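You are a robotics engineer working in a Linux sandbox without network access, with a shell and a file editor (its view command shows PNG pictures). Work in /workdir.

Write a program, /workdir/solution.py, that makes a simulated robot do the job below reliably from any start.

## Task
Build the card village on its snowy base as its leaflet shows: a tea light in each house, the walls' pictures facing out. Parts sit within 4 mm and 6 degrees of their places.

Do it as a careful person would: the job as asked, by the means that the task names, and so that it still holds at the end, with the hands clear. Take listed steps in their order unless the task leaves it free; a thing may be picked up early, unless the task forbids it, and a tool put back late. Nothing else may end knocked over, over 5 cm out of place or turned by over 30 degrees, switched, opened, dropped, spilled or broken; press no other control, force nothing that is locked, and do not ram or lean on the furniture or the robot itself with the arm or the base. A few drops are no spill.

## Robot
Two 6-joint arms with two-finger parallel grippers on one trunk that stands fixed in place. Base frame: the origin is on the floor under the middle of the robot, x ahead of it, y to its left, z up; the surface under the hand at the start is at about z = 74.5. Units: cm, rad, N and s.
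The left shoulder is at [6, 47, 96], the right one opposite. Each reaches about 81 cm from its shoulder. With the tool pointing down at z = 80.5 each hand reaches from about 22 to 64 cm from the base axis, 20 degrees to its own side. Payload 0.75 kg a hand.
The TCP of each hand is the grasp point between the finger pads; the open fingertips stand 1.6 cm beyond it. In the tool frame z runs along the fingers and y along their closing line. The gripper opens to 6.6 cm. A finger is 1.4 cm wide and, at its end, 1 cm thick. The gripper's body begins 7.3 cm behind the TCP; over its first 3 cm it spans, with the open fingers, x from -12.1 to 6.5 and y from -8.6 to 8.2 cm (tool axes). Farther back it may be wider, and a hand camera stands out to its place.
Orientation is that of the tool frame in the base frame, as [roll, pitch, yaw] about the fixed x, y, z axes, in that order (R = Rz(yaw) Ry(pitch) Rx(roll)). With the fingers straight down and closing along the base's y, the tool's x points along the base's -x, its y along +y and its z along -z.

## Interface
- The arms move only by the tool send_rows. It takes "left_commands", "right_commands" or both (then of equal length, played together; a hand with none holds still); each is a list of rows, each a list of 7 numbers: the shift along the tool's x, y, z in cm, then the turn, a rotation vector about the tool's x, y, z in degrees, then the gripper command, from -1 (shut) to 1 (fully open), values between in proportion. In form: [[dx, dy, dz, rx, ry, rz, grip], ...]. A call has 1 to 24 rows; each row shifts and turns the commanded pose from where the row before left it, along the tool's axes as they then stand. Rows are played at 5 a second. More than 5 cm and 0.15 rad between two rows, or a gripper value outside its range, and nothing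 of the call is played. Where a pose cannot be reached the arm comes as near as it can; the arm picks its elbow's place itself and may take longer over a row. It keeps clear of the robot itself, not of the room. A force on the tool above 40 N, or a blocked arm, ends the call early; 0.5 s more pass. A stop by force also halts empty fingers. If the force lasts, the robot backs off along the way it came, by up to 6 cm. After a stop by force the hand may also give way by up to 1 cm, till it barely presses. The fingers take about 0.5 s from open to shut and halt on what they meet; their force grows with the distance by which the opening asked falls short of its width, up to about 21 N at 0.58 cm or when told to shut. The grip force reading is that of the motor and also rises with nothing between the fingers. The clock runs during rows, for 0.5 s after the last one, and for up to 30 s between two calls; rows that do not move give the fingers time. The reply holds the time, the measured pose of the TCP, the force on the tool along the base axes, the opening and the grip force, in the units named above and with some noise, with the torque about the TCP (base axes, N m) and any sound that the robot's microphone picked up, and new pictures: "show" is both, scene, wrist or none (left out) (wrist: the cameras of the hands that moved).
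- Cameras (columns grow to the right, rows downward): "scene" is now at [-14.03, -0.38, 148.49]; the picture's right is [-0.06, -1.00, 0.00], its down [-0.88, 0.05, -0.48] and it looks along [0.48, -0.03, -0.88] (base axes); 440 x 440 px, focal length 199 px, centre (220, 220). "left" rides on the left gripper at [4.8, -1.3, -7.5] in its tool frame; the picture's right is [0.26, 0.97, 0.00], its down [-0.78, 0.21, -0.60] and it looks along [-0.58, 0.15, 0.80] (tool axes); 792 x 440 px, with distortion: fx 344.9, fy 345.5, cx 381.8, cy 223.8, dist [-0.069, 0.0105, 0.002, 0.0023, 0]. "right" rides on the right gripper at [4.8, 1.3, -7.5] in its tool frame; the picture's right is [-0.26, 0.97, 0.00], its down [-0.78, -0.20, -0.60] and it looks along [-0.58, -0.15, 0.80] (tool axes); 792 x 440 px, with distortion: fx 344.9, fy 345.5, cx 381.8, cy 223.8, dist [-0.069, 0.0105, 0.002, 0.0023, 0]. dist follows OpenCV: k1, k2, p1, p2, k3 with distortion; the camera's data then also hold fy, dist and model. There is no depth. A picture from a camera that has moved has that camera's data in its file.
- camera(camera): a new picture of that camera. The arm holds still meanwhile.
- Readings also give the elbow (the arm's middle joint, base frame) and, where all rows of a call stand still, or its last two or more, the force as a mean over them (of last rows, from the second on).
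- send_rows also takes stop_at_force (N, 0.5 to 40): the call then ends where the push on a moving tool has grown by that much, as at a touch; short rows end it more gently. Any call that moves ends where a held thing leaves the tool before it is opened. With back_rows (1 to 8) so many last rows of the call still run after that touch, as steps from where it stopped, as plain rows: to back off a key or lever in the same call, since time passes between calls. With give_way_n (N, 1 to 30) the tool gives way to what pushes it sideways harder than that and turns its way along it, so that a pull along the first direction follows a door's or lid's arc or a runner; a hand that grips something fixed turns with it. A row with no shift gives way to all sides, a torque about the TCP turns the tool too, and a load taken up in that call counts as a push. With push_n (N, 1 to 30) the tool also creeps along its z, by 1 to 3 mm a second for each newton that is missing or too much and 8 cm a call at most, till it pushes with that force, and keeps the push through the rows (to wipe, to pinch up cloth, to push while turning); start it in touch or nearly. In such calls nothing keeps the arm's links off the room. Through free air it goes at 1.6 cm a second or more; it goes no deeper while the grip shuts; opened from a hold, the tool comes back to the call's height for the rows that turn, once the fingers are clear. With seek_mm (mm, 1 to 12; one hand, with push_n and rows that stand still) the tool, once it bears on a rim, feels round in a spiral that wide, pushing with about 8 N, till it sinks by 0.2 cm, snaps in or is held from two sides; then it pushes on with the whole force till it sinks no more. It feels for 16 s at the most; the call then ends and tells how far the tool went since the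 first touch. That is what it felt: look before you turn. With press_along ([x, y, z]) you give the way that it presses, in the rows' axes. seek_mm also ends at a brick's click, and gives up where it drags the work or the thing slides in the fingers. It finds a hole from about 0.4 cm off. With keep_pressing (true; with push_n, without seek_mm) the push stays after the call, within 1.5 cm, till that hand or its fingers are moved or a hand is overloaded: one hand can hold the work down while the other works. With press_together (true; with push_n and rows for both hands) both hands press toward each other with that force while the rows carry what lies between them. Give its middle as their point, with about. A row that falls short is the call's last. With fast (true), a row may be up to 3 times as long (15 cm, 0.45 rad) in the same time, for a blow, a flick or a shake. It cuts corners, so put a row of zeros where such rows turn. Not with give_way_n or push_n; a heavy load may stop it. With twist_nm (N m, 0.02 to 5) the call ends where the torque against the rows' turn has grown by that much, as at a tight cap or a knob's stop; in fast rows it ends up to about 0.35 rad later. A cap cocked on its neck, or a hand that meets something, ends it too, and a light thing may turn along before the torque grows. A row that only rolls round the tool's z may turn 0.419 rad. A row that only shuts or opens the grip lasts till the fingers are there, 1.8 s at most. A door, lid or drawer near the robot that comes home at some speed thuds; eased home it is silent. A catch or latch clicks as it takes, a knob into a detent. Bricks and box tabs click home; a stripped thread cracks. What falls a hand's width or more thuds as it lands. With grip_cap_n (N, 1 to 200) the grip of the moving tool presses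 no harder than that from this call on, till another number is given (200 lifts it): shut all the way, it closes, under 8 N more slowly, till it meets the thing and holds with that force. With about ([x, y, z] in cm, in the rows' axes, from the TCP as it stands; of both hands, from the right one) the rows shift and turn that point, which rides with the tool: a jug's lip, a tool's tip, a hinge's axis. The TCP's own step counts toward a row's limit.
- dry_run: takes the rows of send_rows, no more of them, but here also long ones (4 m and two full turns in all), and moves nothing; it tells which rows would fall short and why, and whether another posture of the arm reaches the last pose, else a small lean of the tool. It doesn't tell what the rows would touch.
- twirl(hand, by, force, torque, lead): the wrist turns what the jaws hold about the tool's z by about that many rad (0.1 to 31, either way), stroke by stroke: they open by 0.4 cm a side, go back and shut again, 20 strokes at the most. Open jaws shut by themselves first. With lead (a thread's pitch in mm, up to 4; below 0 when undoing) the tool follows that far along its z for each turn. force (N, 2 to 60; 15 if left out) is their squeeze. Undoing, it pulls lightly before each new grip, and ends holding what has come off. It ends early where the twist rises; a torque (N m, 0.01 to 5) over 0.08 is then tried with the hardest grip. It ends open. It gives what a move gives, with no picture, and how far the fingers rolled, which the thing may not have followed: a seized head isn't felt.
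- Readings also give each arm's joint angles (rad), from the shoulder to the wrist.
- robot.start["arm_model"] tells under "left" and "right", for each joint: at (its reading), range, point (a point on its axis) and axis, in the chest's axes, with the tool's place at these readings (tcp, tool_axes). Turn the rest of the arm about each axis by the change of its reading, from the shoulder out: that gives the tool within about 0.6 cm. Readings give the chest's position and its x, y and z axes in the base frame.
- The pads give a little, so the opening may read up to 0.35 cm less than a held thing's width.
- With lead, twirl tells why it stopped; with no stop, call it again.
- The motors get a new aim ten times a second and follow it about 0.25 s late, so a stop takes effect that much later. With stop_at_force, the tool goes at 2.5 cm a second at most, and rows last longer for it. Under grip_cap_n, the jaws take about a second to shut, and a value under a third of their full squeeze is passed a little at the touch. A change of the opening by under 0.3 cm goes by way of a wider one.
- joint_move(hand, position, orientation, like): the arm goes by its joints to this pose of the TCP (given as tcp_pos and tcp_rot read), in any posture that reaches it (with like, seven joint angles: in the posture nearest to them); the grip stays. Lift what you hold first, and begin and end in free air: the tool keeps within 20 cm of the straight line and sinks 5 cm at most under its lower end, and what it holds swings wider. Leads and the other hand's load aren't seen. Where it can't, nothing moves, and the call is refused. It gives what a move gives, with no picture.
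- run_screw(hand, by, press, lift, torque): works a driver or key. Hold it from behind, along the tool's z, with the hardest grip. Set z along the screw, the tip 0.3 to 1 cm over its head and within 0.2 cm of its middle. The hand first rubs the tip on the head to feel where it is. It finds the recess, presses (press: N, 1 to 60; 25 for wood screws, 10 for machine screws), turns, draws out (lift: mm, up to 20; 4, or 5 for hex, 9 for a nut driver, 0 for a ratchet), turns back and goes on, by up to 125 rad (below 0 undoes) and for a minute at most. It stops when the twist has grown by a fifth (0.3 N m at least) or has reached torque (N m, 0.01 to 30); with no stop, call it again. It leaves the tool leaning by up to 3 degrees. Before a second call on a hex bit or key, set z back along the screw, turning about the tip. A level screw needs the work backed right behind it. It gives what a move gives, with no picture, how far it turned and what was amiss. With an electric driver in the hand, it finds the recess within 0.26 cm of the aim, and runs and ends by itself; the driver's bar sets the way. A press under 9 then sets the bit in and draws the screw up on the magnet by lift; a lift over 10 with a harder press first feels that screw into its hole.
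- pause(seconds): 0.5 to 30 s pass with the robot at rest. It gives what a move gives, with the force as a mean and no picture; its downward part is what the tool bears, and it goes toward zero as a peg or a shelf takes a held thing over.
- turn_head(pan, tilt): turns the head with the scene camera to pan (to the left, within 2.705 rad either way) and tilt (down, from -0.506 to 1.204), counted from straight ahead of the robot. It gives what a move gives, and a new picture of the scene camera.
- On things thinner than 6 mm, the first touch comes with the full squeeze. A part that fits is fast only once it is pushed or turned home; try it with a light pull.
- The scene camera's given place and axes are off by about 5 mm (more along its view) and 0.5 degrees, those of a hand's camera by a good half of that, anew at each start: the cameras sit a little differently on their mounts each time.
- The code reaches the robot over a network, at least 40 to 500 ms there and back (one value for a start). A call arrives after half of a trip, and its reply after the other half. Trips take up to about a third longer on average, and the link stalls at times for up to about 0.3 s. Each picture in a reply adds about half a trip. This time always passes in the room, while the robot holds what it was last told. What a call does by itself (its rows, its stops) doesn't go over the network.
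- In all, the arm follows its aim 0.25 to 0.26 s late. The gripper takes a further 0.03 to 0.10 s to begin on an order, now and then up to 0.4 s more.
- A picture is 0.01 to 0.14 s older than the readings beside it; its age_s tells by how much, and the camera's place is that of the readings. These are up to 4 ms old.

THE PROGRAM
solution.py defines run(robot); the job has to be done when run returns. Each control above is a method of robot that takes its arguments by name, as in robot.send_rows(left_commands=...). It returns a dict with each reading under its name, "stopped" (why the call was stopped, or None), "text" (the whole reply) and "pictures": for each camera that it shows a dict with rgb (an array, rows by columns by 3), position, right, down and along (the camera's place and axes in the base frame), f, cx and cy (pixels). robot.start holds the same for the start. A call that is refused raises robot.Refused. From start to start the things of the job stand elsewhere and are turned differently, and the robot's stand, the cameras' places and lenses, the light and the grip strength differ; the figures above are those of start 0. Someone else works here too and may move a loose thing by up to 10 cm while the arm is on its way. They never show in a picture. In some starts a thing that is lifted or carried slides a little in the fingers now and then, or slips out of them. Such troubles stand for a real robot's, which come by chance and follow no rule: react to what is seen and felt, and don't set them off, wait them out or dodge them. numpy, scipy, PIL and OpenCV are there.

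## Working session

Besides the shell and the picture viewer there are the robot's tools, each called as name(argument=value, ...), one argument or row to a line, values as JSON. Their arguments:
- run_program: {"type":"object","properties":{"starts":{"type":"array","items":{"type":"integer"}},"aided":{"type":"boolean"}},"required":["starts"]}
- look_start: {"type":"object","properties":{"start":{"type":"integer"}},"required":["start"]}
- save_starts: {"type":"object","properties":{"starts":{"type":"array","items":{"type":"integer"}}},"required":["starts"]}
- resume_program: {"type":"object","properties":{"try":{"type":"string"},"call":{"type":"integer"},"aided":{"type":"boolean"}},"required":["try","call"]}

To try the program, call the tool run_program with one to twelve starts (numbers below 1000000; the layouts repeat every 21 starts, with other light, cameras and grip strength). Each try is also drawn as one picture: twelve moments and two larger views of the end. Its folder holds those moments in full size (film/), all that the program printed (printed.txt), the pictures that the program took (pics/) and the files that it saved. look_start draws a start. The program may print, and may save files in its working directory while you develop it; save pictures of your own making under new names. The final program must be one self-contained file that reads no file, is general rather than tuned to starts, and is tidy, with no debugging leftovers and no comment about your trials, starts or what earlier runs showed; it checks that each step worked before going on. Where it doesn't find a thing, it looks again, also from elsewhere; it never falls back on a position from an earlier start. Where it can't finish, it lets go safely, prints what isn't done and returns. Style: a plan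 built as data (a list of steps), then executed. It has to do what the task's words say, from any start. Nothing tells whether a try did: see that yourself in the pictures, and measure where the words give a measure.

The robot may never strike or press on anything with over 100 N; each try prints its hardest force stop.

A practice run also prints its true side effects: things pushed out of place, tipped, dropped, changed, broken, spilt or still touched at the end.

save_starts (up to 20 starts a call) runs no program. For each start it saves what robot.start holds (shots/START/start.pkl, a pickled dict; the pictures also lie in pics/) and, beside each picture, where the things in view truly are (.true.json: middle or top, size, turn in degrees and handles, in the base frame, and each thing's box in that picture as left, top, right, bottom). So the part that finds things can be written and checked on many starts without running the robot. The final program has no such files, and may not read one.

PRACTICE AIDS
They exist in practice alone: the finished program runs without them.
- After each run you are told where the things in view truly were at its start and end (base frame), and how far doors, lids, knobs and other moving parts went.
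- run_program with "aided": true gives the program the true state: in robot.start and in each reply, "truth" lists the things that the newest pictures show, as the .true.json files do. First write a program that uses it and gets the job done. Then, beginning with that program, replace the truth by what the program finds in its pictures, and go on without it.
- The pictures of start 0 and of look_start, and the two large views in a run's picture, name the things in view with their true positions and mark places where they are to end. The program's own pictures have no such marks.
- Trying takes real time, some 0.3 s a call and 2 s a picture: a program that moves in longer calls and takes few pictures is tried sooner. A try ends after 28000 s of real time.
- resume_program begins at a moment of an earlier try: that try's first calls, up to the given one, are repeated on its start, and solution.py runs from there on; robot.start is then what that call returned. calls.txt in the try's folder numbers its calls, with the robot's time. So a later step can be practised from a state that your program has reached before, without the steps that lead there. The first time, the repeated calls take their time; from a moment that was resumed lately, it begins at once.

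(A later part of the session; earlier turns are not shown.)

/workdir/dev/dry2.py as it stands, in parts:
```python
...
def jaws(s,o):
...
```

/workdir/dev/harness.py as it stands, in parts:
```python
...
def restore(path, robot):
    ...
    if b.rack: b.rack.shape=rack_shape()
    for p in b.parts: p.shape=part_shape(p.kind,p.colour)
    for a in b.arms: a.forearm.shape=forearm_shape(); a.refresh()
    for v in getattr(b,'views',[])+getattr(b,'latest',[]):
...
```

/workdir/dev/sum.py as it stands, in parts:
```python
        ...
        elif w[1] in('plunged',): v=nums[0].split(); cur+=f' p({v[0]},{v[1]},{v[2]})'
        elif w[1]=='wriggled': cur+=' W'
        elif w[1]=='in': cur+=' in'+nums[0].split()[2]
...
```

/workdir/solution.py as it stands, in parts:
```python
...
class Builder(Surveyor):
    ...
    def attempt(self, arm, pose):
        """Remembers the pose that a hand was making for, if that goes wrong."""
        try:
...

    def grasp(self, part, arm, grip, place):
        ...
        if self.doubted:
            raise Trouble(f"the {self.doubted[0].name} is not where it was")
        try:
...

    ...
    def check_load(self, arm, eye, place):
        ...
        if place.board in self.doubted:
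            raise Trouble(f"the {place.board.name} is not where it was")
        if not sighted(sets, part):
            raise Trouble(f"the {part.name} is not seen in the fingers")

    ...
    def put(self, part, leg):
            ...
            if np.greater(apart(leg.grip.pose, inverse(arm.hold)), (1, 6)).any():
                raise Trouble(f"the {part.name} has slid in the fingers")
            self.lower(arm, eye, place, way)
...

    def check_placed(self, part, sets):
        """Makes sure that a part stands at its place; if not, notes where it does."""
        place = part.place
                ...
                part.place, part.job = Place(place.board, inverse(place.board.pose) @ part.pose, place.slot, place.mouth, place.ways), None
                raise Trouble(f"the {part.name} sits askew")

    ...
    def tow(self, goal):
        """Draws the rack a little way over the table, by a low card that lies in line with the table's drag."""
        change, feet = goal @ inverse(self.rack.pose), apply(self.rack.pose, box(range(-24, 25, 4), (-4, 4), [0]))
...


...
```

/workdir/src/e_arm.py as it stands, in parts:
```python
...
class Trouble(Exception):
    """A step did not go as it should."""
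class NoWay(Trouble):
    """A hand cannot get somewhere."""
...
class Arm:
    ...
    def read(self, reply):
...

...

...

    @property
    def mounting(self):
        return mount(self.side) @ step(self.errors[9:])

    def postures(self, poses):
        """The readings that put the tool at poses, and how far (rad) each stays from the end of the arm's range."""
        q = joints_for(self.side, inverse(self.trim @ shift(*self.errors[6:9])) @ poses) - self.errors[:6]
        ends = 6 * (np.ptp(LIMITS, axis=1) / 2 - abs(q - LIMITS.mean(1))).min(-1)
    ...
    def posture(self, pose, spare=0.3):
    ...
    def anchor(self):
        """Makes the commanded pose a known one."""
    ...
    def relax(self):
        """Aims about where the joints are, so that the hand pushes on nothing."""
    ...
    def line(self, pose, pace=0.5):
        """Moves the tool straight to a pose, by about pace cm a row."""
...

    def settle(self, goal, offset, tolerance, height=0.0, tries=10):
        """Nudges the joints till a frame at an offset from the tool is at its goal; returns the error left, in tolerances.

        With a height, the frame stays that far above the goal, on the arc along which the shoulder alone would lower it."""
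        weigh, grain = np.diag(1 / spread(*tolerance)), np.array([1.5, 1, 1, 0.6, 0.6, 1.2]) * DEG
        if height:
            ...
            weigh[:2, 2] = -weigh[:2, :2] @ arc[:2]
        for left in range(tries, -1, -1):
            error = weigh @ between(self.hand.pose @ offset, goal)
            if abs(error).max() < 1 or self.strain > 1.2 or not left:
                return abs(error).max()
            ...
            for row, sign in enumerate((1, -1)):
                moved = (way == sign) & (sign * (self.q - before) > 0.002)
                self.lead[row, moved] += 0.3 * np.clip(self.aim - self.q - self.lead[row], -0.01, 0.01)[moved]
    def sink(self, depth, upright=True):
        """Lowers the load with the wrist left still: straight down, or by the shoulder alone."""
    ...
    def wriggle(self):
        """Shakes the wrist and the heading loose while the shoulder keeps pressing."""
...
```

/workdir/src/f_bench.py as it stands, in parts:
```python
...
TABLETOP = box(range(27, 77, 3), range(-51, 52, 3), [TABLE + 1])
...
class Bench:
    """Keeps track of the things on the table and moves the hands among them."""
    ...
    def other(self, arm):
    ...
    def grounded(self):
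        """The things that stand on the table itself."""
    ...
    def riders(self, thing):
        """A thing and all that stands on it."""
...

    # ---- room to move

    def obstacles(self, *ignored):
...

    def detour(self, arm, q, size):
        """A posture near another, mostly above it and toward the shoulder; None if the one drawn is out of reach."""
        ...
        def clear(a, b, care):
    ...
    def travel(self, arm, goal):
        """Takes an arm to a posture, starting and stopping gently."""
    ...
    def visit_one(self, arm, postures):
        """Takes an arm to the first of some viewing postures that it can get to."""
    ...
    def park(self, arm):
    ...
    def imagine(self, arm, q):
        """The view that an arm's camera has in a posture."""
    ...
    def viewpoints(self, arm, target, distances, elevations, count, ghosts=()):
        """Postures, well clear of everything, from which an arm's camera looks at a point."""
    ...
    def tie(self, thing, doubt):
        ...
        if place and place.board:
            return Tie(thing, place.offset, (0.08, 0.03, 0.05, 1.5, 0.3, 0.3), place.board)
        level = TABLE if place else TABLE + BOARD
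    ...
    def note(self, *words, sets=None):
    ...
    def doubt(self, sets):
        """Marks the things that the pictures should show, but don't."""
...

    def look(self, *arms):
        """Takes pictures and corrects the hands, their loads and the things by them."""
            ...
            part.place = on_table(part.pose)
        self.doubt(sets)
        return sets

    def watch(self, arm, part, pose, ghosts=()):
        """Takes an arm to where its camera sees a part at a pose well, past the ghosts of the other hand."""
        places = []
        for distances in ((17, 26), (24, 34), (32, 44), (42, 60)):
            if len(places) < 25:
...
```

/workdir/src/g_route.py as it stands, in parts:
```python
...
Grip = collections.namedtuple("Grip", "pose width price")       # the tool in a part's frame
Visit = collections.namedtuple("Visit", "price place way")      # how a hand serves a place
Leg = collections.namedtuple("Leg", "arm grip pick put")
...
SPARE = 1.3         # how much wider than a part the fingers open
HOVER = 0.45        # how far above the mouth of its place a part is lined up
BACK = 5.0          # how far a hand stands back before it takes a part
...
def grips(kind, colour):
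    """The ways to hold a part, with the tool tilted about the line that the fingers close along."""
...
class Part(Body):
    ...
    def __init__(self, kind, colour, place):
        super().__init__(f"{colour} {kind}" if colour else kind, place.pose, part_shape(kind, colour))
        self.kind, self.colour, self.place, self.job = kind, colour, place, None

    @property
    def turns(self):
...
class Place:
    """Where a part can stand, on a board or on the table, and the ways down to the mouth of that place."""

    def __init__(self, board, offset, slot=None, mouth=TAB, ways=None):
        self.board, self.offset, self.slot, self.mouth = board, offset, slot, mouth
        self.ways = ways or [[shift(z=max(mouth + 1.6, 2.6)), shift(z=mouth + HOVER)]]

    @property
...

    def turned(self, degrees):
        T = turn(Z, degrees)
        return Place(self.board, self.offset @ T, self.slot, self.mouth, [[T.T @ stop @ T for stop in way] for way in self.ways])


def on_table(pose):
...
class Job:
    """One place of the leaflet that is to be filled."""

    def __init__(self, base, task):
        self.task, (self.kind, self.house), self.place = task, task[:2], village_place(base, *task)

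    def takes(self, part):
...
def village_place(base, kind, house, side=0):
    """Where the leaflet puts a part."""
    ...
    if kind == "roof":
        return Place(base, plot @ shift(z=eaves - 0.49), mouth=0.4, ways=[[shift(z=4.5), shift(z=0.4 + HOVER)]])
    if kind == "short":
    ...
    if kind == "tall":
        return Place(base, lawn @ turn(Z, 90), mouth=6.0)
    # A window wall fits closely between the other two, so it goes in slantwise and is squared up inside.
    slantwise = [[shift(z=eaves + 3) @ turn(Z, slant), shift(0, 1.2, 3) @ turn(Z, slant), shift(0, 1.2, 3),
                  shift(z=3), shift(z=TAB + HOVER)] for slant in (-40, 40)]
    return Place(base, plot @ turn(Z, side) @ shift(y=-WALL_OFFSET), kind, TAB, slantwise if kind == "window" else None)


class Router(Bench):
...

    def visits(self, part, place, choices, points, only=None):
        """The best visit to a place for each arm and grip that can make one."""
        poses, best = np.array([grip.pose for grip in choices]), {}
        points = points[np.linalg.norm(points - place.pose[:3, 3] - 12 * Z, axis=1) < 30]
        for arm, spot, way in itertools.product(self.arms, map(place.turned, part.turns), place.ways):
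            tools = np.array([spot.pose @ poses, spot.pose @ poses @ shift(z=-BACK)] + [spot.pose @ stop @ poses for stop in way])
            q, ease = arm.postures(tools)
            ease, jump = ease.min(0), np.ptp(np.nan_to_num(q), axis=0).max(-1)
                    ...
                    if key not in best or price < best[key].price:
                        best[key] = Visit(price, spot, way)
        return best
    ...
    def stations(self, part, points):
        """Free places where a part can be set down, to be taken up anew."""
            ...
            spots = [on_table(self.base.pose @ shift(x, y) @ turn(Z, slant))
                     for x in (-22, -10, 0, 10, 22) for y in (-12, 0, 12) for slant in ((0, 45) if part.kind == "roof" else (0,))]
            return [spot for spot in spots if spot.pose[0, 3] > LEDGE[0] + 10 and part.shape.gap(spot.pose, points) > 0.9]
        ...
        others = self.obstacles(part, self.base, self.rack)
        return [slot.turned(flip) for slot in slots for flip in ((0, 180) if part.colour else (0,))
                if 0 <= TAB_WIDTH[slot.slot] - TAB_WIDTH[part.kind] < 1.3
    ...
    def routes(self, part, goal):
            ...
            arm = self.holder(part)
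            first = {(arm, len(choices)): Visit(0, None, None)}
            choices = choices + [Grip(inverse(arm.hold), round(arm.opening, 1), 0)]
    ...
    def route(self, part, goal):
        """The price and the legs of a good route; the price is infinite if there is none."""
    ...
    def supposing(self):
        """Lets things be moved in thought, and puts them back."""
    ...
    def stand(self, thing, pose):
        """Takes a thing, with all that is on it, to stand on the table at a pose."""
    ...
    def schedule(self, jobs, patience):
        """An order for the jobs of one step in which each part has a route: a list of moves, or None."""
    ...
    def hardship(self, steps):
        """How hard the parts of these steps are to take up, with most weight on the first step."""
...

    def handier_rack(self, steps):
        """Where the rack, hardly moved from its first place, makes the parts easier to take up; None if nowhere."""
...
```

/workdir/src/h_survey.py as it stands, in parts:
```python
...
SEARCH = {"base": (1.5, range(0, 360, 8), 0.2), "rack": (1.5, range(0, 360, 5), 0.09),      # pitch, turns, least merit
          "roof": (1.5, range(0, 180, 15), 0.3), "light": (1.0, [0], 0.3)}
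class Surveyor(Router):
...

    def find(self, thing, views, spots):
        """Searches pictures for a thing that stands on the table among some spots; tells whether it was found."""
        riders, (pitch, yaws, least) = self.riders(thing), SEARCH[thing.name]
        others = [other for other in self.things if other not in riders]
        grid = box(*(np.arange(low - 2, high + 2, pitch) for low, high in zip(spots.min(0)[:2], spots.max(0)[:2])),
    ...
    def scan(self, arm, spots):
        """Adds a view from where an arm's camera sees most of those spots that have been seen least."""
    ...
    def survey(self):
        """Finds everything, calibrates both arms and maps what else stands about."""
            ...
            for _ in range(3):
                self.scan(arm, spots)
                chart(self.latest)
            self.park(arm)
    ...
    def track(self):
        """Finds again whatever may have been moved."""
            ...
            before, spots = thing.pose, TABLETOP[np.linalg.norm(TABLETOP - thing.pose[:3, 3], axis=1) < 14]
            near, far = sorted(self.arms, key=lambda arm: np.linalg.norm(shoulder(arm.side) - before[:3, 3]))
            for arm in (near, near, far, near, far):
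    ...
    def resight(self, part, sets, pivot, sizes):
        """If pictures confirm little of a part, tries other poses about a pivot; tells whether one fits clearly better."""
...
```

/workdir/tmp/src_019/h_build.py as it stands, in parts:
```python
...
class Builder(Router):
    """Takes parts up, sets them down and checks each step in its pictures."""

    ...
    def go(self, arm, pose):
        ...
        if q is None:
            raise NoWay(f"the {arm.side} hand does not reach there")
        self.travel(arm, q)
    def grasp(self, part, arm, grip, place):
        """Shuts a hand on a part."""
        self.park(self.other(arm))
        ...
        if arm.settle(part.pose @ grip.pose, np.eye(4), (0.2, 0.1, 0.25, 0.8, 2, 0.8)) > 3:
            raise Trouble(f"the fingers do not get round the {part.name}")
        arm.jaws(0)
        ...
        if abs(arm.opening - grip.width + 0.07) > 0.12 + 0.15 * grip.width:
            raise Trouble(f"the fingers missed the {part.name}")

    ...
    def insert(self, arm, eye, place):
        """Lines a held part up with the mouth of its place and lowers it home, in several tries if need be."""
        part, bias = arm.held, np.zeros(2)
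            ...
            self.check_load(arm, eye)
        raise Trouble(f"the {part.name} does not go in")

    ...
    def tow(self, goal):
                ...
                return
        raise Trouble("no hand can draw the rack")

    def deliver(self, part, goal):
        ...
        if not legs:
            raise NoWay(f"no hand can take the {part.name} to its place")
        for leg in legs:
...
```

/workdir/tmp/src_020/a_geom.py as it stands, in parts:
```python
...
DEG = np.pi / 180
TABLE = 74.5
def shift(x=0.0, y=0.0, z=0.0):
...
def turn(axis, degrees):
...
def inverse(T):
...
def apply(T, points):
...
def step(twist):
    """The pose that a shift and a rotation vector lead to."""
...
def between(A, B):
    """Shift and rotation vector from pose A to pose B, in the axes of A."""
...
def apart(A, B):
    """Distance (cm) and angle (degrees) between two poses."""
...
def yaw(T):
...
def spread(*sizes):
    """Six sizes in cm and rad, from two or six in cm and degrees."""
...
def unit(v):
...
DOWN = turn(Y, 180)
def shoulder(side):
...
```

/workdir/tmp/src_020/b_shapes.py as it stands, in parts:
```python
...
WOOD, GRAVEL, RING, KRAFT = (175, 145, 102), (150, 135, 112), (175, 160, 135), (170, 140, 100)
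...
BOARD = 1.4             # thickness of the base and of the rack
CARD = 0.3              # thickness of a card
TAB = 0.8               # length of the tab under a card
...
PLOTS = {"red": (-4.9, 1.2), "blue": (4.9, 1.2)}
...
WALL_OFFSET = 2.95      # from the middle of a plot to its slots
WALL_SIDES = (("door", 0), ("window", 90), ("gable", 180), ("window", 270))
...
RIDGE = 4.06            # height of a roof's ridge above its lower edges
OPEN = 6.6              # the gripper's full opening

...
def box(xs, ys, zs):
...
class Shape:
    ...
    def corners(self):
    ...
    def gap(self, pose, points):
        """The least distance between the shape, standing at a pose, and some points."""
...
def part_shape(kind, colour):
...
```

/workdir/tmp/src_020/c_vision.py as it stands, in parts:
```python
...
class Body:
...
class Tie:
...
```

```bash
cd /workdir && cp -r src tmp/src_021 && python - <<'E'
import re
def sub(f,a,b,n=1):
    s=open(f).read(); assert s.count(a)>=1,(f,a); assert n!=1 or s.count(a)==1,(f,a,s.count(a)); open(f,'w').write(s.replace(a,b))
# shapes
sub('src/b_shapes.py','OPEN = 6.6 ','LEAN = 5.6              # how far (degrees) a card can lean in a slot of the base; positive toward its picture\nOPEN = 6.6 ')
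# arm
sub('src/e_arm.py','def settle(self, goal, offset, tolerance, height=0.0, tries=10):','def settle(self, goal, offset, tolerance, height=0.0, effort=1.2):')
sub('src/e_arm.py','''along which the shoulder alone would lower it."""''','''along which the shoulder alone would lower it.
        The arm gives up where its strain exceeds the effort."""''')
sub('src/e_arm.py','for left in range(tries, -1, -1):','for left in range(10, -1, -1):')
sub('src/e_arm.py','self.strain > 1.2 or','self.strain > effort or')
sub('src/e_arm.py','moved = (way == sign) & (sign * (self.q - before) > 0.002)','moved = (way == sign) & (sign * (self.q - before) > 0.002) & (self.strain < 1.2)')
# bench
f='src/f_bench.py'
sub(f,'''    # ---- room to move
''','''    @property
    def slotted(self):
        """The cards that stand in the slots of the base."""
        return [part for part in self.riders(self.base)[1:] if part.place.slot]

    # ---- room to move
''')
sub(f,'''    def detour(self''','''    def roomy(self, arm, pose, least):
        """The opening, from the least one up, that keeps the fingers farthest from everything on their way to a pose."""
        clouds = [self.clutter] + [apply(thing.pose, thing.shape.dots) for thing in self.things]

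        def risk(opening):
            hand = hand_shape(arm.side, opening)
            return sum(np.exp(-3 * hand.gap(pose @ shift(z=-back), cloud)) for cloud in clouds for back in (0, 2.5))
        return min(np.minimum(least + 0.4 * np.arange(6), OPEN).round(1), key=risk)

    def detour(self''')
sub(f,'return Tie(thing, place.offset, (0.08','return Tie(thing, place.offset @ turn(X, thing.lean), (0.08')
sub(f,'''        self.doubt(sets)
        return sets
''','''        self.doubt(sets)
        for card in self.slotted:
            if card in things:
                self.sight_lean(card)
        self.note("leans", *(f"{card.name.replace(' ', '-')}:{card.lean:.1f}{'' if card.sure else '?'}" for card in self.slotted))
        return sets
''')
sub(f,'''    def look(self, *arms):''','''    def sight_lean(self, card):
        """A card rests in its slot upright or leaning either way; notes which, if the last pictures tell clearly."""
        trials, pose = [], card.pose
        for lean in (-LEAN, 0, LEAN):
            card.pose = card.place.pose @ turn(X, lean)
            sets, _ = fit(self.latest, [card], self.things, [Tie(card, card.pose, (0.08, 0.04, 0.03, 0.6, 0.2, 0.3))], (3, 1.5))
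            evidence = sum(edges.weight @ (abs(edges.errors()[0]) < 1) for edges in sets)
            trials.append((evidence, between(card.place.pose, card.pose)[3] / DEG, card.pose))
        best, lean, seen = max(trials, key=lambda trial: trial[0])
        if best > 10 + 1.8 * max(evidence for evidence, other, _ in trials if abs(other - lean) > 2):
            card.lean, card.sure, pose = lean, True, seen
        card.pose = pose

    def look(self, *arms):''')
s=open(f).read(); i=s.index('    def watch(')
s=s[:i]+'''    def watch(self, arm, part, poses, ghosts=()):
        """Takes an arm to where its camera sees a part well at each of some poses, past the ghosts of the other hand."""
        places, middle = [], apply(poses[-1], part.shape.corners.mean(0) * 0.6)
        for distances in ((17, 26), (24, 34), (32, 44), (42, 60)):
            if len(places) < 25:
                places += self.viewpoints(arm, middle, distances, (15, 65), 35, ghosts)
        edges = part.shape.edges[::3]
        points, normals = np.vstack([apply(pose, edges[:, :3]) for pose in poses]), edges[:, 6:9] @ poses[-1][:3, :3].T
        contrast = np.where(likeness(edges[:, 9:12], np.array(KRAFT)) > 0.3, 0.35, 1)
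        marks = np.vstack([apply(b.pose, b.shape.edges[::16, :3]) for b in self.things if b is not part])
        marks = marks[np.linalg.norm(marks - middle, axis=1) < 16]
        blockers = [b for b in self.parts + list(ghosts[:1]) if b is not part]

        def worth(q):
            view = self.imagine(arm, q)
            view.arms = view.arms[:1 if ghosts else 3]
            seen, known = (view.sees(p, blockers, 15) for p in (points, marks))
            rays = (view.pose[:3, 3] - points).reshape(len(poses), -1, 3)
            slant = np.sin(2 * np.arccos(np.clip((unit(rays) * normals).sum(-1), 0, 1)))
            shown = (seen.reshape(slant.shape) * slant * contrast / np.linalg.norm(rays, axis=-1)).sum(1)
            return np.sqrt(shown).sum() ** 2 * min(known.sum() + 5, 30) / (1 + 0.05 * abs(q - arm.q).sum())
        self.visit_one(arm, sorted(places, key=worth, reverse=True))
'''
open(f,'w').write(s)
# route
f='src/g_route.py'
sub(f,'''        self.kind, self.colour, self.place, self.job = kind, colour, place, None
''','''        self.kind, self.colour, self.place, self.job = kind, colour, place, None
        self.lean, self.sure = 0.0, False       # how it leans in a slot of the base, and whether that was seen since the last touch
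''')
sub(f,'''"""Where a part can stand, on a board or on the table, and the ways down to the mouth of that place."""

    def __init__(self, board, offset, slot=None, mouth=TAB, ways=None):
        self.board, self.offset, self.slot, self.mouth = board, offset, slot, mouth
        self.ways = ways or [[shift(z=max(mouth + 1.6, 2.6)), shift(z=mouth + HOVER)]]
''','''"""Where a part can stand, on a board or on the table; the height of its mouth, and of the stops on the way down to that."""

    def __init__(self, board, offset, slot=None, mouth=TAB, stops=(2.6,)):
        self.board, self.offset, self.slot, self.mouth, self.stops = board, offset, slot, mouth, stops
''')
sub(f,'''    def turned(self, degrees):
        T = turn(Z, degrees)
        return Place(self.board, self.offset @ T, self.slot, self.mouth, [[T.T @ stop @ T for stop in way] for way in self.ways])
''','''    def above(self, height):
        return self.pose @ shift(z=height)

    def moved(self, change):
        return Place(self.board, self.offset @ change, self.slot, self.mouth, self.stops)
''')
sub(f,'''        return Place(base, plot @ shift(z=eaves - 0.49), mouth=0.4, ways=[[shift(z=4.5), shift(z=0.4 + HOVER)]])''','''        return Place(base, plot @ shift(z=eaves - 0.49), mouth=0, stops=(4.5, 1.5))''')
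sub(f,'''turn(Z, 90), mouth=6.0)
    # A window wall fits closely between the other two, so it goes in slantwise and is squared up inside.
    slantwise = [[shift(z=eaves + 3) @ turn(Z, slant), shift(0, 1.2, 3) @ turn(Z, slant), shift(0, 1.2, 3),
                  shift(z=3), shift(z=TAB + HOVER)] for slant in (-40, 40)]
    return Place(base, plot @ turn(Z, side) @ shift(y=-WALL_OFFSET), kind, TAB, slantwise if kind == "window" else None)
''','''turn(Z, 90), mouth=3.0, stops=(7.6, 6.5, 5.0))
    stops = (eaves + 2.6, eaves + 1.2, 3.2) if kind == "window" else (2.6,)
    return Place(base, plot @ turn(Z, side) @ shift(y=-WALL_OFFSET), kind, TAB, stops)
''')
sub(f,'Visit = collections.namedtuple("Visit", "price place way")      # how','Visit = collections.namedtuple("Visit", "price place")          # how')
sub(f,'''    def visits(self, part, place, choices, points, only=None):
        """The best visit to a place for each arm and grip that can make one."""''','''    def visits(self, part, place, choices, points, only=None, onward=np.eye(4)):
        """The best visit to a place for each arm and grip that can make one, and can also follow a move onward from there."""''')
sub(f,'''        for arm, spot, way in itertools.product(self.arms, map(place.turned, part.turns), place.ways):
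            tools = np.array([spot.pose @ poses, spot.pose @ poses @ shift(z=-BACK)] + [spot.pose @ stop @ poses for stop in way])
''','''        for arm, spot in itertools.product(self.arms, [place.moved(turn(Z, angle)) for angle in part.turns]):
            tools = np.array([spot.pose @ poses, spot.pose @ poses @ shift(z=-BACK)]
                             + [spot.above(stop) @ poses for stop in spot.stops] + [onward @ spot.pose @ poses])
''')
sub(f,'Visit(price, spot, way)','Visit(price, spot)')
sub(f,'Visit(0, None, None)','Visit(0, None)')
sub(f,'slot.turned(flip) for slot','slot.moved(turn(Z, flip)) for slot')
sub(f,'for x in (-22, -10, 0, 10, 22) for y in (-12, 0, 12) for slant in ((0, 45) if part.kind == "roof" else (0,))]','for x in (-30, -22, -10, 0, 10, 22, 30) for y in (-12, -5, 2, 12)\n                     for slant in ((0, 45) if part.kind == "roof" else (0,))]')
s=open(f).read(); i=s.index('    def handier_rack(')
s=s[:i]+'''    def in_the_way(self, pose):
        """The loose parts that the rack would meet at a pose."""
        return [part for part in self.grounded[2:] if self.rack.shape.gap(pose, apply(part.pose, part.shape.dots)) < 0.7]

    def handier_rack(self, steps):
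        """Where the rack, hardly moved from its first place, makes the parts easier to take up; None if nowhere."""
        points = self.obstacles(*self.riders(self.rack), *self.grounded[2:])
        least = min(0.7, self.rack.shape.gap(self.rack.pose, points))
        best, goal = self.hardship(steps) - 0.7, None
        for x, y, angle in itertools.product((0, -1.2, -2.4, -3.6), (-3, -1.5, 0, 1.5, 3), (-10, -5, -2.5, 0, 2.5, 5, 10)):
            pose = shift(x, y) @ self.rack_home @ turn(Z, angle)
            if np.hypot(x, y) < 3.95 and self.rack.shape.gap(pose, points) >= least:
                effort = np.dot(apart(self.rack.pose, pose), (0.08, 0.03)) + 2 * len(self.in_the_way(pose))
                with self.supposing():
                    self.stand(self.rack, pose)
                    best, goal = min((best, goal), (self.hardship(steps) + effort, pose), key=lambda choice: choice[0])
        return goal
'''
open(f,'w').write(s)
# survey
f='src/h_survey.py'
sub(f,'''    def find(self, thing, views, spots):
        """Searches pictures for a thing that stands on the table among some spots; tells whether it was found."""
        riders, (pitch, yaws, least) = self.riders(thing), SEARCH[thing.name]
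''','''    def find(self, thing, views, spots, unturned=False):
        """Searches pictures for a thing that stands on the table among some spots; tells whether it was found."""
        riders, (pitch, yaws, least) = self.riders(thing), SEARCH[thing.name]
        if unturned:
            pitch, yaws = 0.7, yaw(thing.pose) + np.arange(-6, 7, 2)
''')
sub(f,'''            near, far = sorted(''','''            marks = np.array([body.pose[:3, 3] for body in self.riders(thing) if len(body.shape.patches)])
            sights = TABLETOP[(np.linalg.norm(TABLETOP[:, None] - marks, axis=-1) < 12).any(1)]
            near, far = sorted(''')
sub(f,'''                    self.scan(arm, spots)
                    if self.find(thing, self.views, spots):''','''                    self.scan(arm, sights)
                    if self.find(thing, self.views, spots, unturned=True) or self.find(thing, self.views, spots):''')
sub(f,'np.linalg.norm(shoulder(arm.side) - before[:3, 3]))','np.linalg.norm(shoulder(arm.side) - marks.mean(0)))')
E
cat > src/i_build.py <<'E'


# ---------------------------------------------------------------- taking and placing parts

AIM = {"light": (0.07, 0.07, 0.35, 1.5, 1.5, 6), "roof": (0.15, 0.12, 0.22, 1.5, 1.5, 1.5), "tall": (0.12, 0.12, 0.35, 1.2, 1.2, 2)}
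AIM_CARD = (0.15, 0.08, 0.35, 1.2, 1.2, 1.2)


def sighted(sets, *bodies):
    good, total = support(sets, *bodies)
    return good >= max(12, 0.25 * total)


def belied(sets, *bodies):
    good, total = support(sets, *bodies)
    return good < 0.25 * total - 4


class Builder(Surveyor):
    """Takes parts up, sets them down and checks each step in its pictures."""

    def go(self, arm, pose):
        arm.trim = np.eye(4)
        q = arm.posture(pose, 0.15)
        if q is None:
            raise NoWay(f"the {arm.side} hand does not reach there")
        self.travel(arm, q)

    @contextlib.contextmanager
    def attempt(self, arm, pose):
        """Remembers the pose that a hand was making for, if that goes wrong."""
        try:
            yield
        except Trouble:
            if not self.doubted:
                self.mishaps.append((arm, pose))
            raise

    def stir(self, pose):
        """Takes the cards near a pose to have been touched."""
        for card in self.slotted:
            card.sure &= np.linalg.norm((card.pose - pose)[:2, 3]) > 7.5

    def reach_round(self, part, arm, grip, place):
        """Brings the open fingers round a part."""
        self.park(self.other(arm))
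        part.lean *= np.sign(place.pose[:3, 0] @ part.pose[:3, 0])
        part.place, part.pose = place, place.pose @ turn(X, part.lean)
        arm.jaws(self.roomy(arm, place.pose @ grip.pose, grip.width + SPARE))
        self.go(arm, place.pose @ grip.pose @ shift(z=-BACK))
        sets = self.look(arm)
        if not place.board and self.resight(part, sets, part.pose, (0.7, 0.7, 0, 0, 0, 8)):
            self.stand(part, part.pose)
            self.doubted = [thing for thing in self.doubted if thing is not part]
            sets = self.look(arm)
        self.note("before", part.name, support(sets, part), arm.grip, sets=sets)
        if not (sighted(sets, part) or place.board and sighted(sets, *self.riders(place.board))):
            self.doubted = list(dict.fromkeys([place.board or part] + self.doubted))
        if self.doubted:
            raise Trouble(f"the {self.doubted[0].name} is not where it was")
        arm.line(part.place.pose @ grip.pose)

    def grasp(self, part, arm, grip, place):
        """Shuts a hand on a part."""
        self.reach_round(part, arm, grip, place)
        try:
            if arm.settle(part.place.pose @ grip.pose, np.eye(4), (0.2, 0.1, 0.25, 0.8, 2, 0.8)) > 3:
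                raise Trouble(f"the fingers do not get round the {part.name}")
            arm.jaws(0)
            self.note("shut", arm.opening, between(part.place.pose @ grip.pose, arm.hand.pose) / spread(1, 1))
            if abs(arm.opening - grip.width + 0.07) > 0.12 + 0.15 * grip.width:
                raise Trouble(f"the fingers missed the {part.name}")
        except Trouble:
            self.let_go(arm, grip.width)
            raise

    def lift(self, arm, place):
        """Draws a held part up from its place, and shakes it loose where it jams."""
        for stop in place.stops[::-1]:
            for _ in range(4):
                arm.line(place.above(stop) @ inverse(arm.hold))
                self.note("lifted", between(place.above(stop), arm.held.pose) / spread(1, 1), arm.strain)
                if between(place.pose, arm.held.pose)[2] > stop - 1.1:
                    break
                arm.wriggle()
            else:
                raise Trouble(f"the {arm.held.name} does not come free")
        self.stir(place.pose)

    def take(self, part, leg):
        arm = leg.arm
        with self.attempt(arm, leg.pick.place.pose @ leg.grip.pose):
            self.grasp(part, arm, leg.grip, leg.pick.place)
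            place, part.place, part.job, part.lean = part.place, None, None, 0.0
            arm.held, arm.hold = part, inverse(leg.grip.pose)
            self.lift(arm, place)

    def pinch(self, card, arm, grip, lean):
        """Closes the fingers loosely round a card in its slot, such that it is left at a lean."""
        goal, wide = card.place.pose @ shift(y=-lean * DEG * grip[2, 3]) @ grip, arm.grip
        for _ in range(3):
            left = arm.settle(goal, np.eye(4), (0.4, 0.06, 0.4, 1.2, 3, 1.5))
            if left > 3:
                return
            arm.jaws(CARD + 0.2 + 0.045 * abs(lean))
            off = between(goal, arm.hand.pose)[1]
            self.note("pinched", card.name, lean, left, between(goal, arm.hand.pose) / spread(1, 1), arm.opening)
            arm.jaws(wide)
            card.lean, card.pose = lean, card.place.pose @ turn(X, lean)
            if abs(off) < 0.13:
                return

    def open_up(self, arm, width):
        if arm.strain > 0.6:
            arm.relax()
        arm.jaws(self.roomy(arm, arm.hand.pose, width + SPARE))
        arm.held = None

    def back_off(self, arm):
        self.stir(arm.hand.pose)
        arm.line(arm.hand.pose @ shift(z=-BACK))

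    def let_go(self, arm, width):
        self.open_up(arm, width)
        self.back_off(arm)

    def check_load(self, arm, eye, place):
        """Sees how a part lies in the fingers, and where its place is; tells whether the part was seen well."""
        part, sets = arm.held, self.look(arm, eye)
        if self.resight(part, sets, arm.hand.pose, (0.6, 0, 0.6, 0, 10, 0)):
            arm.hold = inverse(arm.hand.pose) @ part.pose
            sets = self.look(arm, eye)
        self.note("load", [support([s], part) for s in sets], arm.opening, sets=sets)
        if place.board in self.doubted:
            raise Trouble(f"the {place.board.name} is not where it was")
        if arm.opening < 0.1 or belied(sets, part):
            raise Trouble(f"the {part.name} is not seen in the fingers")
        return sighted(sets, part)

    def insert(self, arm, eye, place, aim):
        """Lines a held part up with the mouth of its place and lowers it home, in several tries if need be."""
        part, bias, home = arm.held, np.zeros(2), max(0.3 if place.slot else 0.2, place.mouth - 1)

        def off():
            return between(place.pose, part.pose)[:3]
        for _ in range(8):
            left = arm.settle(place.pose @ shift(*bias, place.mouth + 0.1), arm.hold, aim, HOVER - 0.1)
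            self.note("settled", left, between(place.pose, part.pose) / spread(1, 1))
            arm.sink(off()[2] - place.mouth + 0.35, upright=False)
            self.note("plunged", between(place.pose, part.pose) / spread(1, 1), arm.strain)
            if off()[2] < place.mouth - 0.15 or (abs(off()[:2]) < np.multiply(aim[:2], 2.2)).all():
                if off()[2] > 1.5:
                    arm.line(place.above(0.8) @ inverse(arm.hold))
                    self.note("slid", between(place.pose, part.pose) / spread(1, 1), arm.strain)
                arm.sink(np.clip(off()[2] + 0.1, 0.1, 1))
                self.note("sunk", between(place.pose, part.pose) / spread(1, 1), arm.strain)
                if off()[2] > home / 2 + 0.05:
                    arm.wriggle()
                    self.note("wriggled", between(place.pose, part.pose) / spread(1, 1), arm.strain)
                self.check_load(arm, eye, place)
                self.note("in", between(place.pose, part.pose) / spread(1, 1))
                if off()[2] < home:
                    return
            bias = np.clip(bias - 0.2 * off()[:2], -0.15, 0.15)
            arm.line(place.above(place.mouth + HOVER + 0.2) @ inverse(arm.hold))
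            self.check_load(arm, eye, place)
        raise Trouble(f"the {part.name} does not go in")

    def lower(self, arm, eye, place):
        """Takes a held part down to its place, or back up if that fails. A roof stops just short, so as not to drag the walls."""
        aim = AIM.get(arm.held.kind, AIM_CARD)
        try:
            for stop in place.stops[1:]:
                arm.line(place.above(stop) @ inverse(arm.hold))
                self.note("way", between(place.above(stop), arm.held.pose) / spread(1, 1), arm.strain)
                if arm.settle(place.above(stop), arm.hold, (0.12, 0.15, 0.4, 1.5, 1.5, 2)) > 4:
                    raise Trouble(f"the {arm.held.name} is held up on its way down")
            if len(place.stops) > 1:
                self.check_load(arm, eye, place)
            arm.line(place.above(place.mouth + HOVER + 0.2 * (not place.mouth)) @ inverse(arm.hold))
            self.note("way", between(place.pose, arm.held.pose) / spread(1, 1), arm.strain)
            if place.mouth:
                self.insert(arm, eye, place, aim)
            elif arm.settle(place.above(0.35), arm.hold, aim) > 2:
                raise Trouble(f"the {arm.held.name} does not come down on its place")
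            self.note("down", between(place.pose, arm.held.pose) / spread(1, 1), arm.strain)
        except Trouble:
            for stop in place.stops[::-1]:
                if stop > between(place.pose, arm.held.pose)[2]:
                    arm.line(place.above(stop) @ inverse(arm.hold))
            self.stir(place.pose)
            raise

    def put(self, part, leg, lean=None):
        """Sets a held part down, and leaves it at a lean if one is given."""
        arm, eye, place = leg.arm, self.other(leg.arm), leg.put.place
        with self.attempt(arm, place.pose @ leg.grip.pose):
            poses = [place.above(height) for height in (place.stops[0], place.mouth + HOVER)]
            hands = [pose @ inverse(arm.hold) for pose in (*poses[::-1], place.pose)]
            self.park(eye)
            self.go(arm, hands[1])
            self.watch(eye, part, poses, [Body("", hand, arm.hand.shape) for hand in hands + [hands[2] @ shift(z=-BACK)]])
            if not self.check_load(arm, eye, place):
                raise Trouble(f"the {part.name} is hard to see in the fingers")
            self.note("hover", between(poses[0], part.pose) / spread(1, 1), "hold", between(inverse(leg.grip.pose), arm.hold) / spread(1, 1))
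            if np.greater(apart(leg.grip.pose, inverse(arm.hold)), (1, 6)).any():
                raise Trouble(f"the {part.name} has slid in the fingers")
            self.lower(arm, eye, place)
            part.place, part.pose = place, place.pose
            self.open_up(arm, leg.grip.width)
            if lean is not None:
                self.pinch(part, arm, inverse(arm.hold), lean)
            self.back_off(arm)
            self.check_placed(part, self.look(arm, eye))

    def check_placed(self, part, sets):
        """Makes sure that a part stands at its place; if not, notes where it does."""
        place, middle = part.place, shift(*part.shape.corners.mean(0))
        self.note("placed", support(sets, part), between(place.pose, part.pose) / spread(1, 1), sets=sets)
        if self.resight(part, sets, place.pose, (0.4, 0.3, 0.4, 6, 5, 5)) or sighted(sets, part):
            lean = np.clip(between(place.pose, part.pose)[3] / DEG, -LEAN, LEAN) if place.slot else 0
            if place.board and np.greater(apart(place.pose @ turn(X, lean) @ middle, part.pose @ middle), (0.33, 4.5)).any():
                part.place, part.job, part.lean = place.moved(inverse(place.pose) @ part.pose), None, 0.0
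                raise Trouble(f"the {part.name} sits askew")

    def carry(self, part, legs, lean=None):
        for leg in legs:
            self.note("LEG", part.name, leg.arm.side, between(DOWN, leg.grip.pose) / spread(1, 1))
            if part.place:
                self.take(part, leg)
            self.put(part, leg, lean if leg is legs[-1] else None)
            self.trusted = []

    def deliver(self, part, job):
        legs = self.route(part, job.place)[1]
        if not legs:
            raise NoWay(f"no hand can take the {part.name} to its place")
        self.carry(part, legs, job.lean)
        part.job = job
        self.note("DONE", job.house, job.kind)

    def set_aside(self, part, *ghosts):
        """Stands a part at the free place that is easiest to get to, clear of some ghosts."""
        points = np.vstack([self.obstacles(part)] + [apply(ghost.pose, ghost.shape.dots) for ghost in ghosts])
        routes = [next(self.routes(part, station)) for station in self.stations(part, points)]
        legs = min(routes, key=lambda route: route[0], default=(np.inf, []))[1]
        if not legs:
            raise NoWay(f"there is no place for the {part.name}")
        self.carry(part, legs)

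    def plumb(self, card, lean):
        """Leaves a card that stands in the base at another lean."""
        choices = [grip._replace(width=CARD + 0.16 * grip.pose[2, 3]) for grip in grips(card.kind, card.colour)]
        visits = self.visits(card, Place(self.base, card.place.offset, card.place.slot, stops=()), choices, self.obstacles(card))
        if not visits:
            raise NoWay(f"no hand can set the {card.name} straight")
        arm, index = min(visits, key=lambda key: visits[key].price + 0.5 * choices[key[1]].price - 0.3 * choices[key[1]].pose[2, 3])
        grip, place = choices[index], card.place.moved(inverse(card.place.offset) @ visits[arm, index].place.offset)
        self.note("PLUMB", card.name, arm.side, card.lean, lean, between(DOWN, grip.pose) / spread(1, 1))
        with self.attempt(arm, place.pose @ grip.pose):
            self.reach_round(card, arm, grip, place)
            self.pinch(card, arm, grip.pose, lean)
            self.back_off(arm)
            self.note("plumbed", sets=self.look(arm))

    def tow(self, goal):
        """Draws the rack a little way over the table, by a low card that lies in line with the table's drag."""
        for part in self.in_the_way(goal):
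            self.set_aside(part, Body("", shift(x=-1) @ goal, self.rack.shape))
        change, feet = goal @ inverse(self.rack.pose), apply(self.rack.pose, box(range(-24, 25, 4), (-4, 4), [0]))
        drag, offers = unit(apply(change, feet) - feet), []
        for card in self.riders(self.rack)[1:]:
            choices, twist = grips(card.kind, card.colour), abs(np.cross(feet - card.pose[:3, 3], drag)[:, 2].mean())
            for (arm, index), visit in self.visits(card, card.place, choices, self.obstacles(card), onward=change).items():
                grip = choices[index]
                price = visit.price + grip.price + 0.15 * twist + 0.1 * (grip.pose[2, 3] + 5 * (card.kind == "tall"))
                offers.append((price, card, arm, grip, visit.place))
        if not offers:
            raise NoWay("no hand can draw the rack")
        _, card, arm, grip, place = min(offers, key=lambda offer: offer[0])
        self.note("TOW", card.name, arm.side, between(self.rack.pose, goal) / spread(1, 1))
        with self.attempt(arm, place.pose @ grip.pose):
            self.grasp(card, arm, grip, place)
            start = arm.hand.pose
            try:
                arm.line(goal @ inverse(self.rack.pose) @ start, 0.3)
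                left = arm.settle(goal @ inverse(self.rack.pose) @ start, np.eye(4), (0.3, 0.3, 0.3, 2.5, 2.5, 1.5), effort=3)
                self.note("drawn", left, arm.strain)
            finally:
                moved = arm.hand.pose @ inverse(start) @ self.rack.pose
                pivot = apply(moved, place.offset[:3, 3])[:2]
                self.stand(self.rack, shift(*pivot, TABLE + BOARD) @ turn(Z, yaw(moved)) @ shift(*-place.offset[:2, 3]))
                self.doubted.append(self.rack)
                self.let_go(arm, CARD)
        self.track()
        self.note("towed", between(goal, self.rack.pose) / spread(1, 1))
E
cat > src/j_run.py <<'E'


# ---------------------------------------------------------------- the leaflet, step by step

# A step's tasks (kind, house, side), the lean that its cards are left at, and the leans that other cards must have for it.
# The window walls fit closely, so the walls beside them are first tipped apart like a funnel, and set upright afterwards.
Step = collections.namedtuple("Step", "tasks lean needs")
APART = 5.0
ENDS = [(kind, house, side) for house in PLOTS for kind, side in WALL_SIDES if kind != "window"]
SIDES = [(kind, house, side) for house in PLOTS for kind, side in WALL_SIDES if kind == "window"]
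PLAN = [
    Step([("light", house) for house in PLOTS], None, {}),
    Step(ENDS, APART, {}),
    Step(SIDES, 0, {"door": APART, "gable": APART}),
    Step([("roof", house) for house in PLOTS], None, {"door": 0, "gable": 0, "window": 0}),
    Step([("short", house) for house in PLOTS], 0, {"door": 0, "gable": 0}),
    Step([("tall", house) for house in PLOTS], None, {"short": 0}),
]


class Foreman(Builder):
    """Works through the plan; after any trouble it finds out how things stand, and plans anew."""

    def __init__(self, robot):
        super().__init__(robot)
        self.plumbings = collections.Counter()

    def undone(self, plan):
        """The steps of a plan that are left, each as a list of the jobs that are left of it."""
        done = [part.job.task for part in self.parts if part.job]
        steps = [[Job(self.base, task, step.lean, step.needs) for task in step.tasks if task not in done] for step in plan]
        return [jobs for jobs in steps if jobs]

    def examine(self, part, attempt=0):
        """Looks at a part with the nearer hand, and in every third attempt with the other."""
        arm = sorted(self.arms, key=lambda arm: np.linalg.norm(shoulder(arm.side) - part.pose[:3, 3]))[attempt % 3 == 2]
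        self.park(self.other(arm))
        self.watch(arm, part, [part.pose])
        sets = self.look(arm)
        self.note("examined", part.name, support(sets, part), sets=sets)
        return sets

    def straighten(self, needs, houses):
        """Makes sure that the cards of some houses have the leans that are needed."""
        cards = [card for card in self.slotted if card.job and card.job.house in houses and card.kind in needs]
        looks = collections.Counter()
        while True:
            self.track()
            wrong = [card for card in cards if card.sure and abs(card.lean - needs[card.kind]) > 2.8 and self.plumbings[card] < 10]
            unsure = [card for card in cards if not card.sure and looks[card] < 4]
            if wrong:
                card = min(wrong, key=lambda card: card.kind == "window")
                self.plumbings[card] += 1
                roofs = [part for part in self.riders(self.base)[1:] if part.kind == "roof" and part.covers(card.pose[:3, 3], 0)]
                for part in [arm.held for arm in self.arms if arm.held] + roofs:
                    self.set_aside(part)
                    raise Trouble(f"the {card.name} leans")
                self.plumb(card, needs[card.kind])
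                looks.clear()
            elif unsure:
                self.examine(unsure[0], looks[unsure[0]])
                looks[unsure[0]] += 1
            else:
                return

    def advance(self, steps):
        """Does the first of some steps. If its parts are hard to reach, the rack is drawn to a better place first."""
        self.straighten(steps[0][0].needs, [job.house for job in steps[0]])
        for tows in range(4):
            moves = self.schedule(steps[0], iter(range(4)))
            self.note("schedule", moves and [f"{m.part.name}:{m.price:.1f}" for m in moves])
            if tows == 3 or any(arm.held for arm in self.arms) or (moves and (tows or self.hardship(steps[:1]) < 4)):
                break
            goal = self.handier_rack(steps)
            if goal is None or (moves and np.less(apart(goal, self.rack.pose), (0.8, 2)).all()):
                break
            self.tow(goal)
        if not moves:
            raise NoWay("no hand can bring the next parts to their places")
        for index, move in enumerate(moves):
            self.straighten(move.job.needs, [later.job.house for later in moves[index:]])
            self.deliver(move.part, move.job)

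    def inspect(self):
        """Looks the finished village over; whatever sits askew is put on again."""
        for part in [part for part in self.parts if part.kind in ("roof", "tall")]:
            self.check_placed(part, self.examine(part))
        self.straighten({"door": 0, "gable": 0}, PLOTS)

    def recover(self):
        """Notes what has left the fingers."""
        for arm in self.arms:
            if arm.held and arm.opening < 0.1:
                part, arm.held = arm.held, None
                self.stand(part, on_table(part.pose).pose)
                self.doubted.append(part)

    def work(self, plan):
        """Tells whether the plan was carried out."""
        for arm in self.arms:
            arm.anchor()
        for _ in range(25):
            try:
                if self.rack_home is None:
                    self.survey()
                self.track()
                while self.undone(plan):
                    self.advance(self.undone(plan))
                self.inspect()
                return True
            except Trouble as trouble:
                print("Setback:", trouble)
                self.note("TROUBLE", trouble)
                self.recover()
        return False

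    def withdraw(self):
        for arm in self.arms * 3:
            if arm.held:
                with contextlib.suppress(Trouble):
                    self.set_aside(arm.held)
        for arm in self.arms:
            with contextlib.suppress(Trouble):
                self.park(arm)


def run(robot):
    foreman = Foreman(robot)
    finished = foreman.work(PLAN)
    foreman.withdraw()
    left = [f"{job.kind} ({job.house} side)" for jobs in foreman.undone(PLAN) for job in jobs]
    print("The village is built." if finished else f"Not done: {', '.join(left) or 'the last check'}.")
E
python - <<'E'
def sub(f,a,b):
    s=open(f).read(); assert s.count(a)==1,(f,a); open(f,'w').write(s.replace(a,b))
sub('/workdir/src/g_route.py','''    def __init__(self, base, task):
        self.task, (self.kind, self.house), self.place = task, task[:2], village_place(base, *task)
''','''    def __init__(self, base, task, lean, needs):
        self.task, (self.kind, self.house), self.place = task, task[:2], village_place(base, *task)
        self.lean, self.needs = lean, needs
''')
E
cat dev/dry2.py
```

```text
# whole build on the kinematic stand-in, from a kept survey
import os,sys; os.chdir('/workdir')
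exec(open('dev/fake.py').read()); exec(open('dev/harness.py').read())
F=Fake(0); S=Spy(F); b=restore(f'runs/{sys.argv[1]}/survey.pkl',S); b.__class__=Foreman
b.rack_home=b.rack.pose; b.mishaps=[]; b.doubted=[]; b.trusted=[]; b.floor=LOW
r=Relief()
for v in b.views: r.carve(v,[p for p in b.parts if p.place.board])
b.clutter=r.surface(b.things); b.views=[]
for p in b.parts: p.job=None
for a in b.arms: a.lead*=0; F.T[a.side]=read_pose(a.reply,a.side)
sighted=lambda *a: True
Bench.look=lambda s,*a,**k: []; Arm.wriggle=lambda s: None; Surveyor.find=lambda *a: True
_j=Arm.jaws
def jaws(s,o):
    if o==0: F.w[s.side]=B[0]; s.grip=B[0]; s.play([s.aim])
    else: _j(s,o)
Arm.jaws=jaws; B=[0]; _g=Builder.grasp
def grasp(s,part,arm,grip,place): B[0]=grip.width-0.07; _g(s,part,arm,grip,place)
Builder.grasp=grasp
os.makedirs('tmp/d'+sys.argv[1],exist_ok=True); os.chdir('tmp/d'+sys.argv[1]); print(b.work(PLAN)); b.withdraw(); dump(b)
```

```bash
cd /workdir && python - <<'E'
def sub(f,a,b):
    s=open(f).read(); assert s.count(a)==1,(f,a); open(f,'w').write(s.replace(a,b))
sub('src/f_bench.py','max(evidence for evidence, other, _ in trials if abs(other - lean) > 2)','max((evidence for evidence, other, _ in trials if abs(other - lean) > 2), default=0)')
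sub('src/i_build.py','''            arm.line(place.above(place.mouth + HOVER + 0.2 * (not place.mouth)) @ inverse(arm.hold))
            self.note("way", between(place.pose, arm.held.pose) / spread(1, 1), arm.strain)
            if place.mouth:
                self.insert''','''            if place.mouth:
                arm.line(place.above(place.mouth + HOVER) @ inverse(arm.hold))
                self.note("way", between(place.above(place.mouth + HOVER), arm.held.pose) / spread(1, 1), arm.strain)
                self.insert''')
sub('dev/harness.py',"    for p in b.parts: p.shape=part_shape(p.kind,p.colour)\n","""    for p in b.parts:
        p.shape=part_shape(p.kind,p.colour); vars(p).setdefault('lean',0.0); vars(p).setdefault('sure',False)
        if p.place and not hasattr(p.place,'stops'): p.place.stops=(2.6,)
    vars(b).setdefault('plumbings',collections.Counter())
""")
sub('dev/dry2.py',"Bench.look=lambda s,*a,**k: [];","""def _look(s,*a):
    for c in s.slotted: c.sure=True
    return []
Bench.look=_look; belied=lambda *a: False;""")
E
(time python dev/dry2.py 021_start22 > tmp/d22.txt 2>&1) 2>&1 | grep real & (time python dev/dry2.py 021_start4 > tmp/d4.txt 2>&1) 2>&1 | grep real; wait; tail -5 tmp/d22.txt tmp/d4.txt; grep -E "LEG|PLUMB|TOW|schedule|TROUBLE" tmp/d021_start22/notes.txt | cut -c1-120
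```

```text
real	1m34.418s
real	2m7.241s
2 schedule None
2 TOW red door right [-1.49 -3.60 -0.00 -0.00 0.00 -5.00]tail: option used in invalid context -- 5
```

```bash
cd /workdir && tail -n 8 tmp/d22.txt; tail -n 8 tmp/d4.txt;  grep -E "LEG|PLUMB|TOW|schedule|TROUBLE" tmp/d021_start4/notes.txt | cut -c1-120; cat dev/fake.py
```

```text
    ~~~~~~~~^^^^^^
  File "/workdir/src/i_build.py", line 295, in tow
    self.track()
    ~~~~~~~~~~^^
  File "/workdir/src/h_survey.py", line 115, in track
    if self.find(thing, self.views, spots, unturned=True) or self.find(thing, self.views, spots):
       ~~~~~~~~~^^^^^^^^^^^^^^^^^^^^^^^^^^^^^^^^^^^^^^^^^
TypeError: <lambda>() got an unexpected keyword argument 'unturned'
    ~~~~~~~~^^^^^^
  File "/workdir/src/i_build.py", line 295, in tow
    self.track()
    ~~~~~~~~~~^^
  File "/workdir/src/h_survey.py", line 115, in track
    if self.find(thing, self.views, spots, unturned=True) or self.find(thing, self.views, spots):
       ~~~~~~~~~^^^^^^^^^^^^^^^^^^^^^^^^^^^^^^^^^^^^^^^^^
TypeError: <lambda>() got an unexpected keyword argument 'unturned'
2 schedule ['light:1.5', 'light:1.5']
2 LEG light left [-0.28 0.00 -2.33 0.00 15.00 0.00]
17 LEG light right [-0.28 0.00 -2.33 0.00 15.00 0.00]
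36 schedule ['blue door:1.4', 'blue gable:1.5', 'red door:2.2', 'red gable:3.2']
36 LEG blue door left [-0.00 0.00 -8.50 0.00 -5.00 0.00]
59 LEG blue gable right [-0.00 0.00 -8.50 -54.13 0.00 -171.67]
83 LEG red door right [-0.00 0.00 -6.50 0.00 30.00 0.00]
101 LEG red door right [-0.00 0.00 -6.50 0.00 0.00 0.00]
123 LEG red gable left [0.54 0.00 -6.95 76.07 -0.00 -163.14]
143 LEG red gable left [-0.00 0.00 -6.50 0.00 -15.00 0.00]
165 schedule None
165 TOW blue window left [1.36 -2.48 0.00 0.00 0.00 0.00]
# kinematic stand-in, to catch plain errors before a try
exec(open('dev/layouts.py').read().split("if __name__=='__main__':\n    ims")[0])
class Fake:
    Refused=RuntimeError
    def __init__(s,n):
        s.start=pickle.load(open(f'shots/{n}/start.pkl','rb')); s.start['truth']=truth(n); s.T={k:rd(s.start,k) for k in SIGN}; s.w=dict.fromkeys(SIGN,6.6); s.o={}
    def reply(s):
        r=dict(s.start); r['text']=''; r['stopped']=None
        for k in SIGN: r[k+'_tcp_pos']=s.T[k][:3,3].tolist(); r[k+'_tcp_rot']=Rotation.from_matrix(s.T[k][:3,:3]).as_euler('xyz').tolist(); r[k+'_gripper_width']=s.w[k]
        return r
    def joint_move(s,**k): return s.reply()
    def camera(s,**k): return s.reply()
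    def turn_head(s,**k): return s.reply()
    def send_rows(s,**k):
        for side in SIGN:
            for row in k.get(side+'_commands',[]):
                assert np.linalg.norm(row[:3])<5 and np.linalg.norm(row[3:6])<8.59, row
                s.T[side]=s.T[side]@step(np.array(row[:6])*spread(1,1)); s.w[side]=(row[6]+1)*3.3 if row[6]>-1 else s.w[side]-1.35*s.o.get(side,1); s.o[side]=row[6]>-1
        return s.reply()
```

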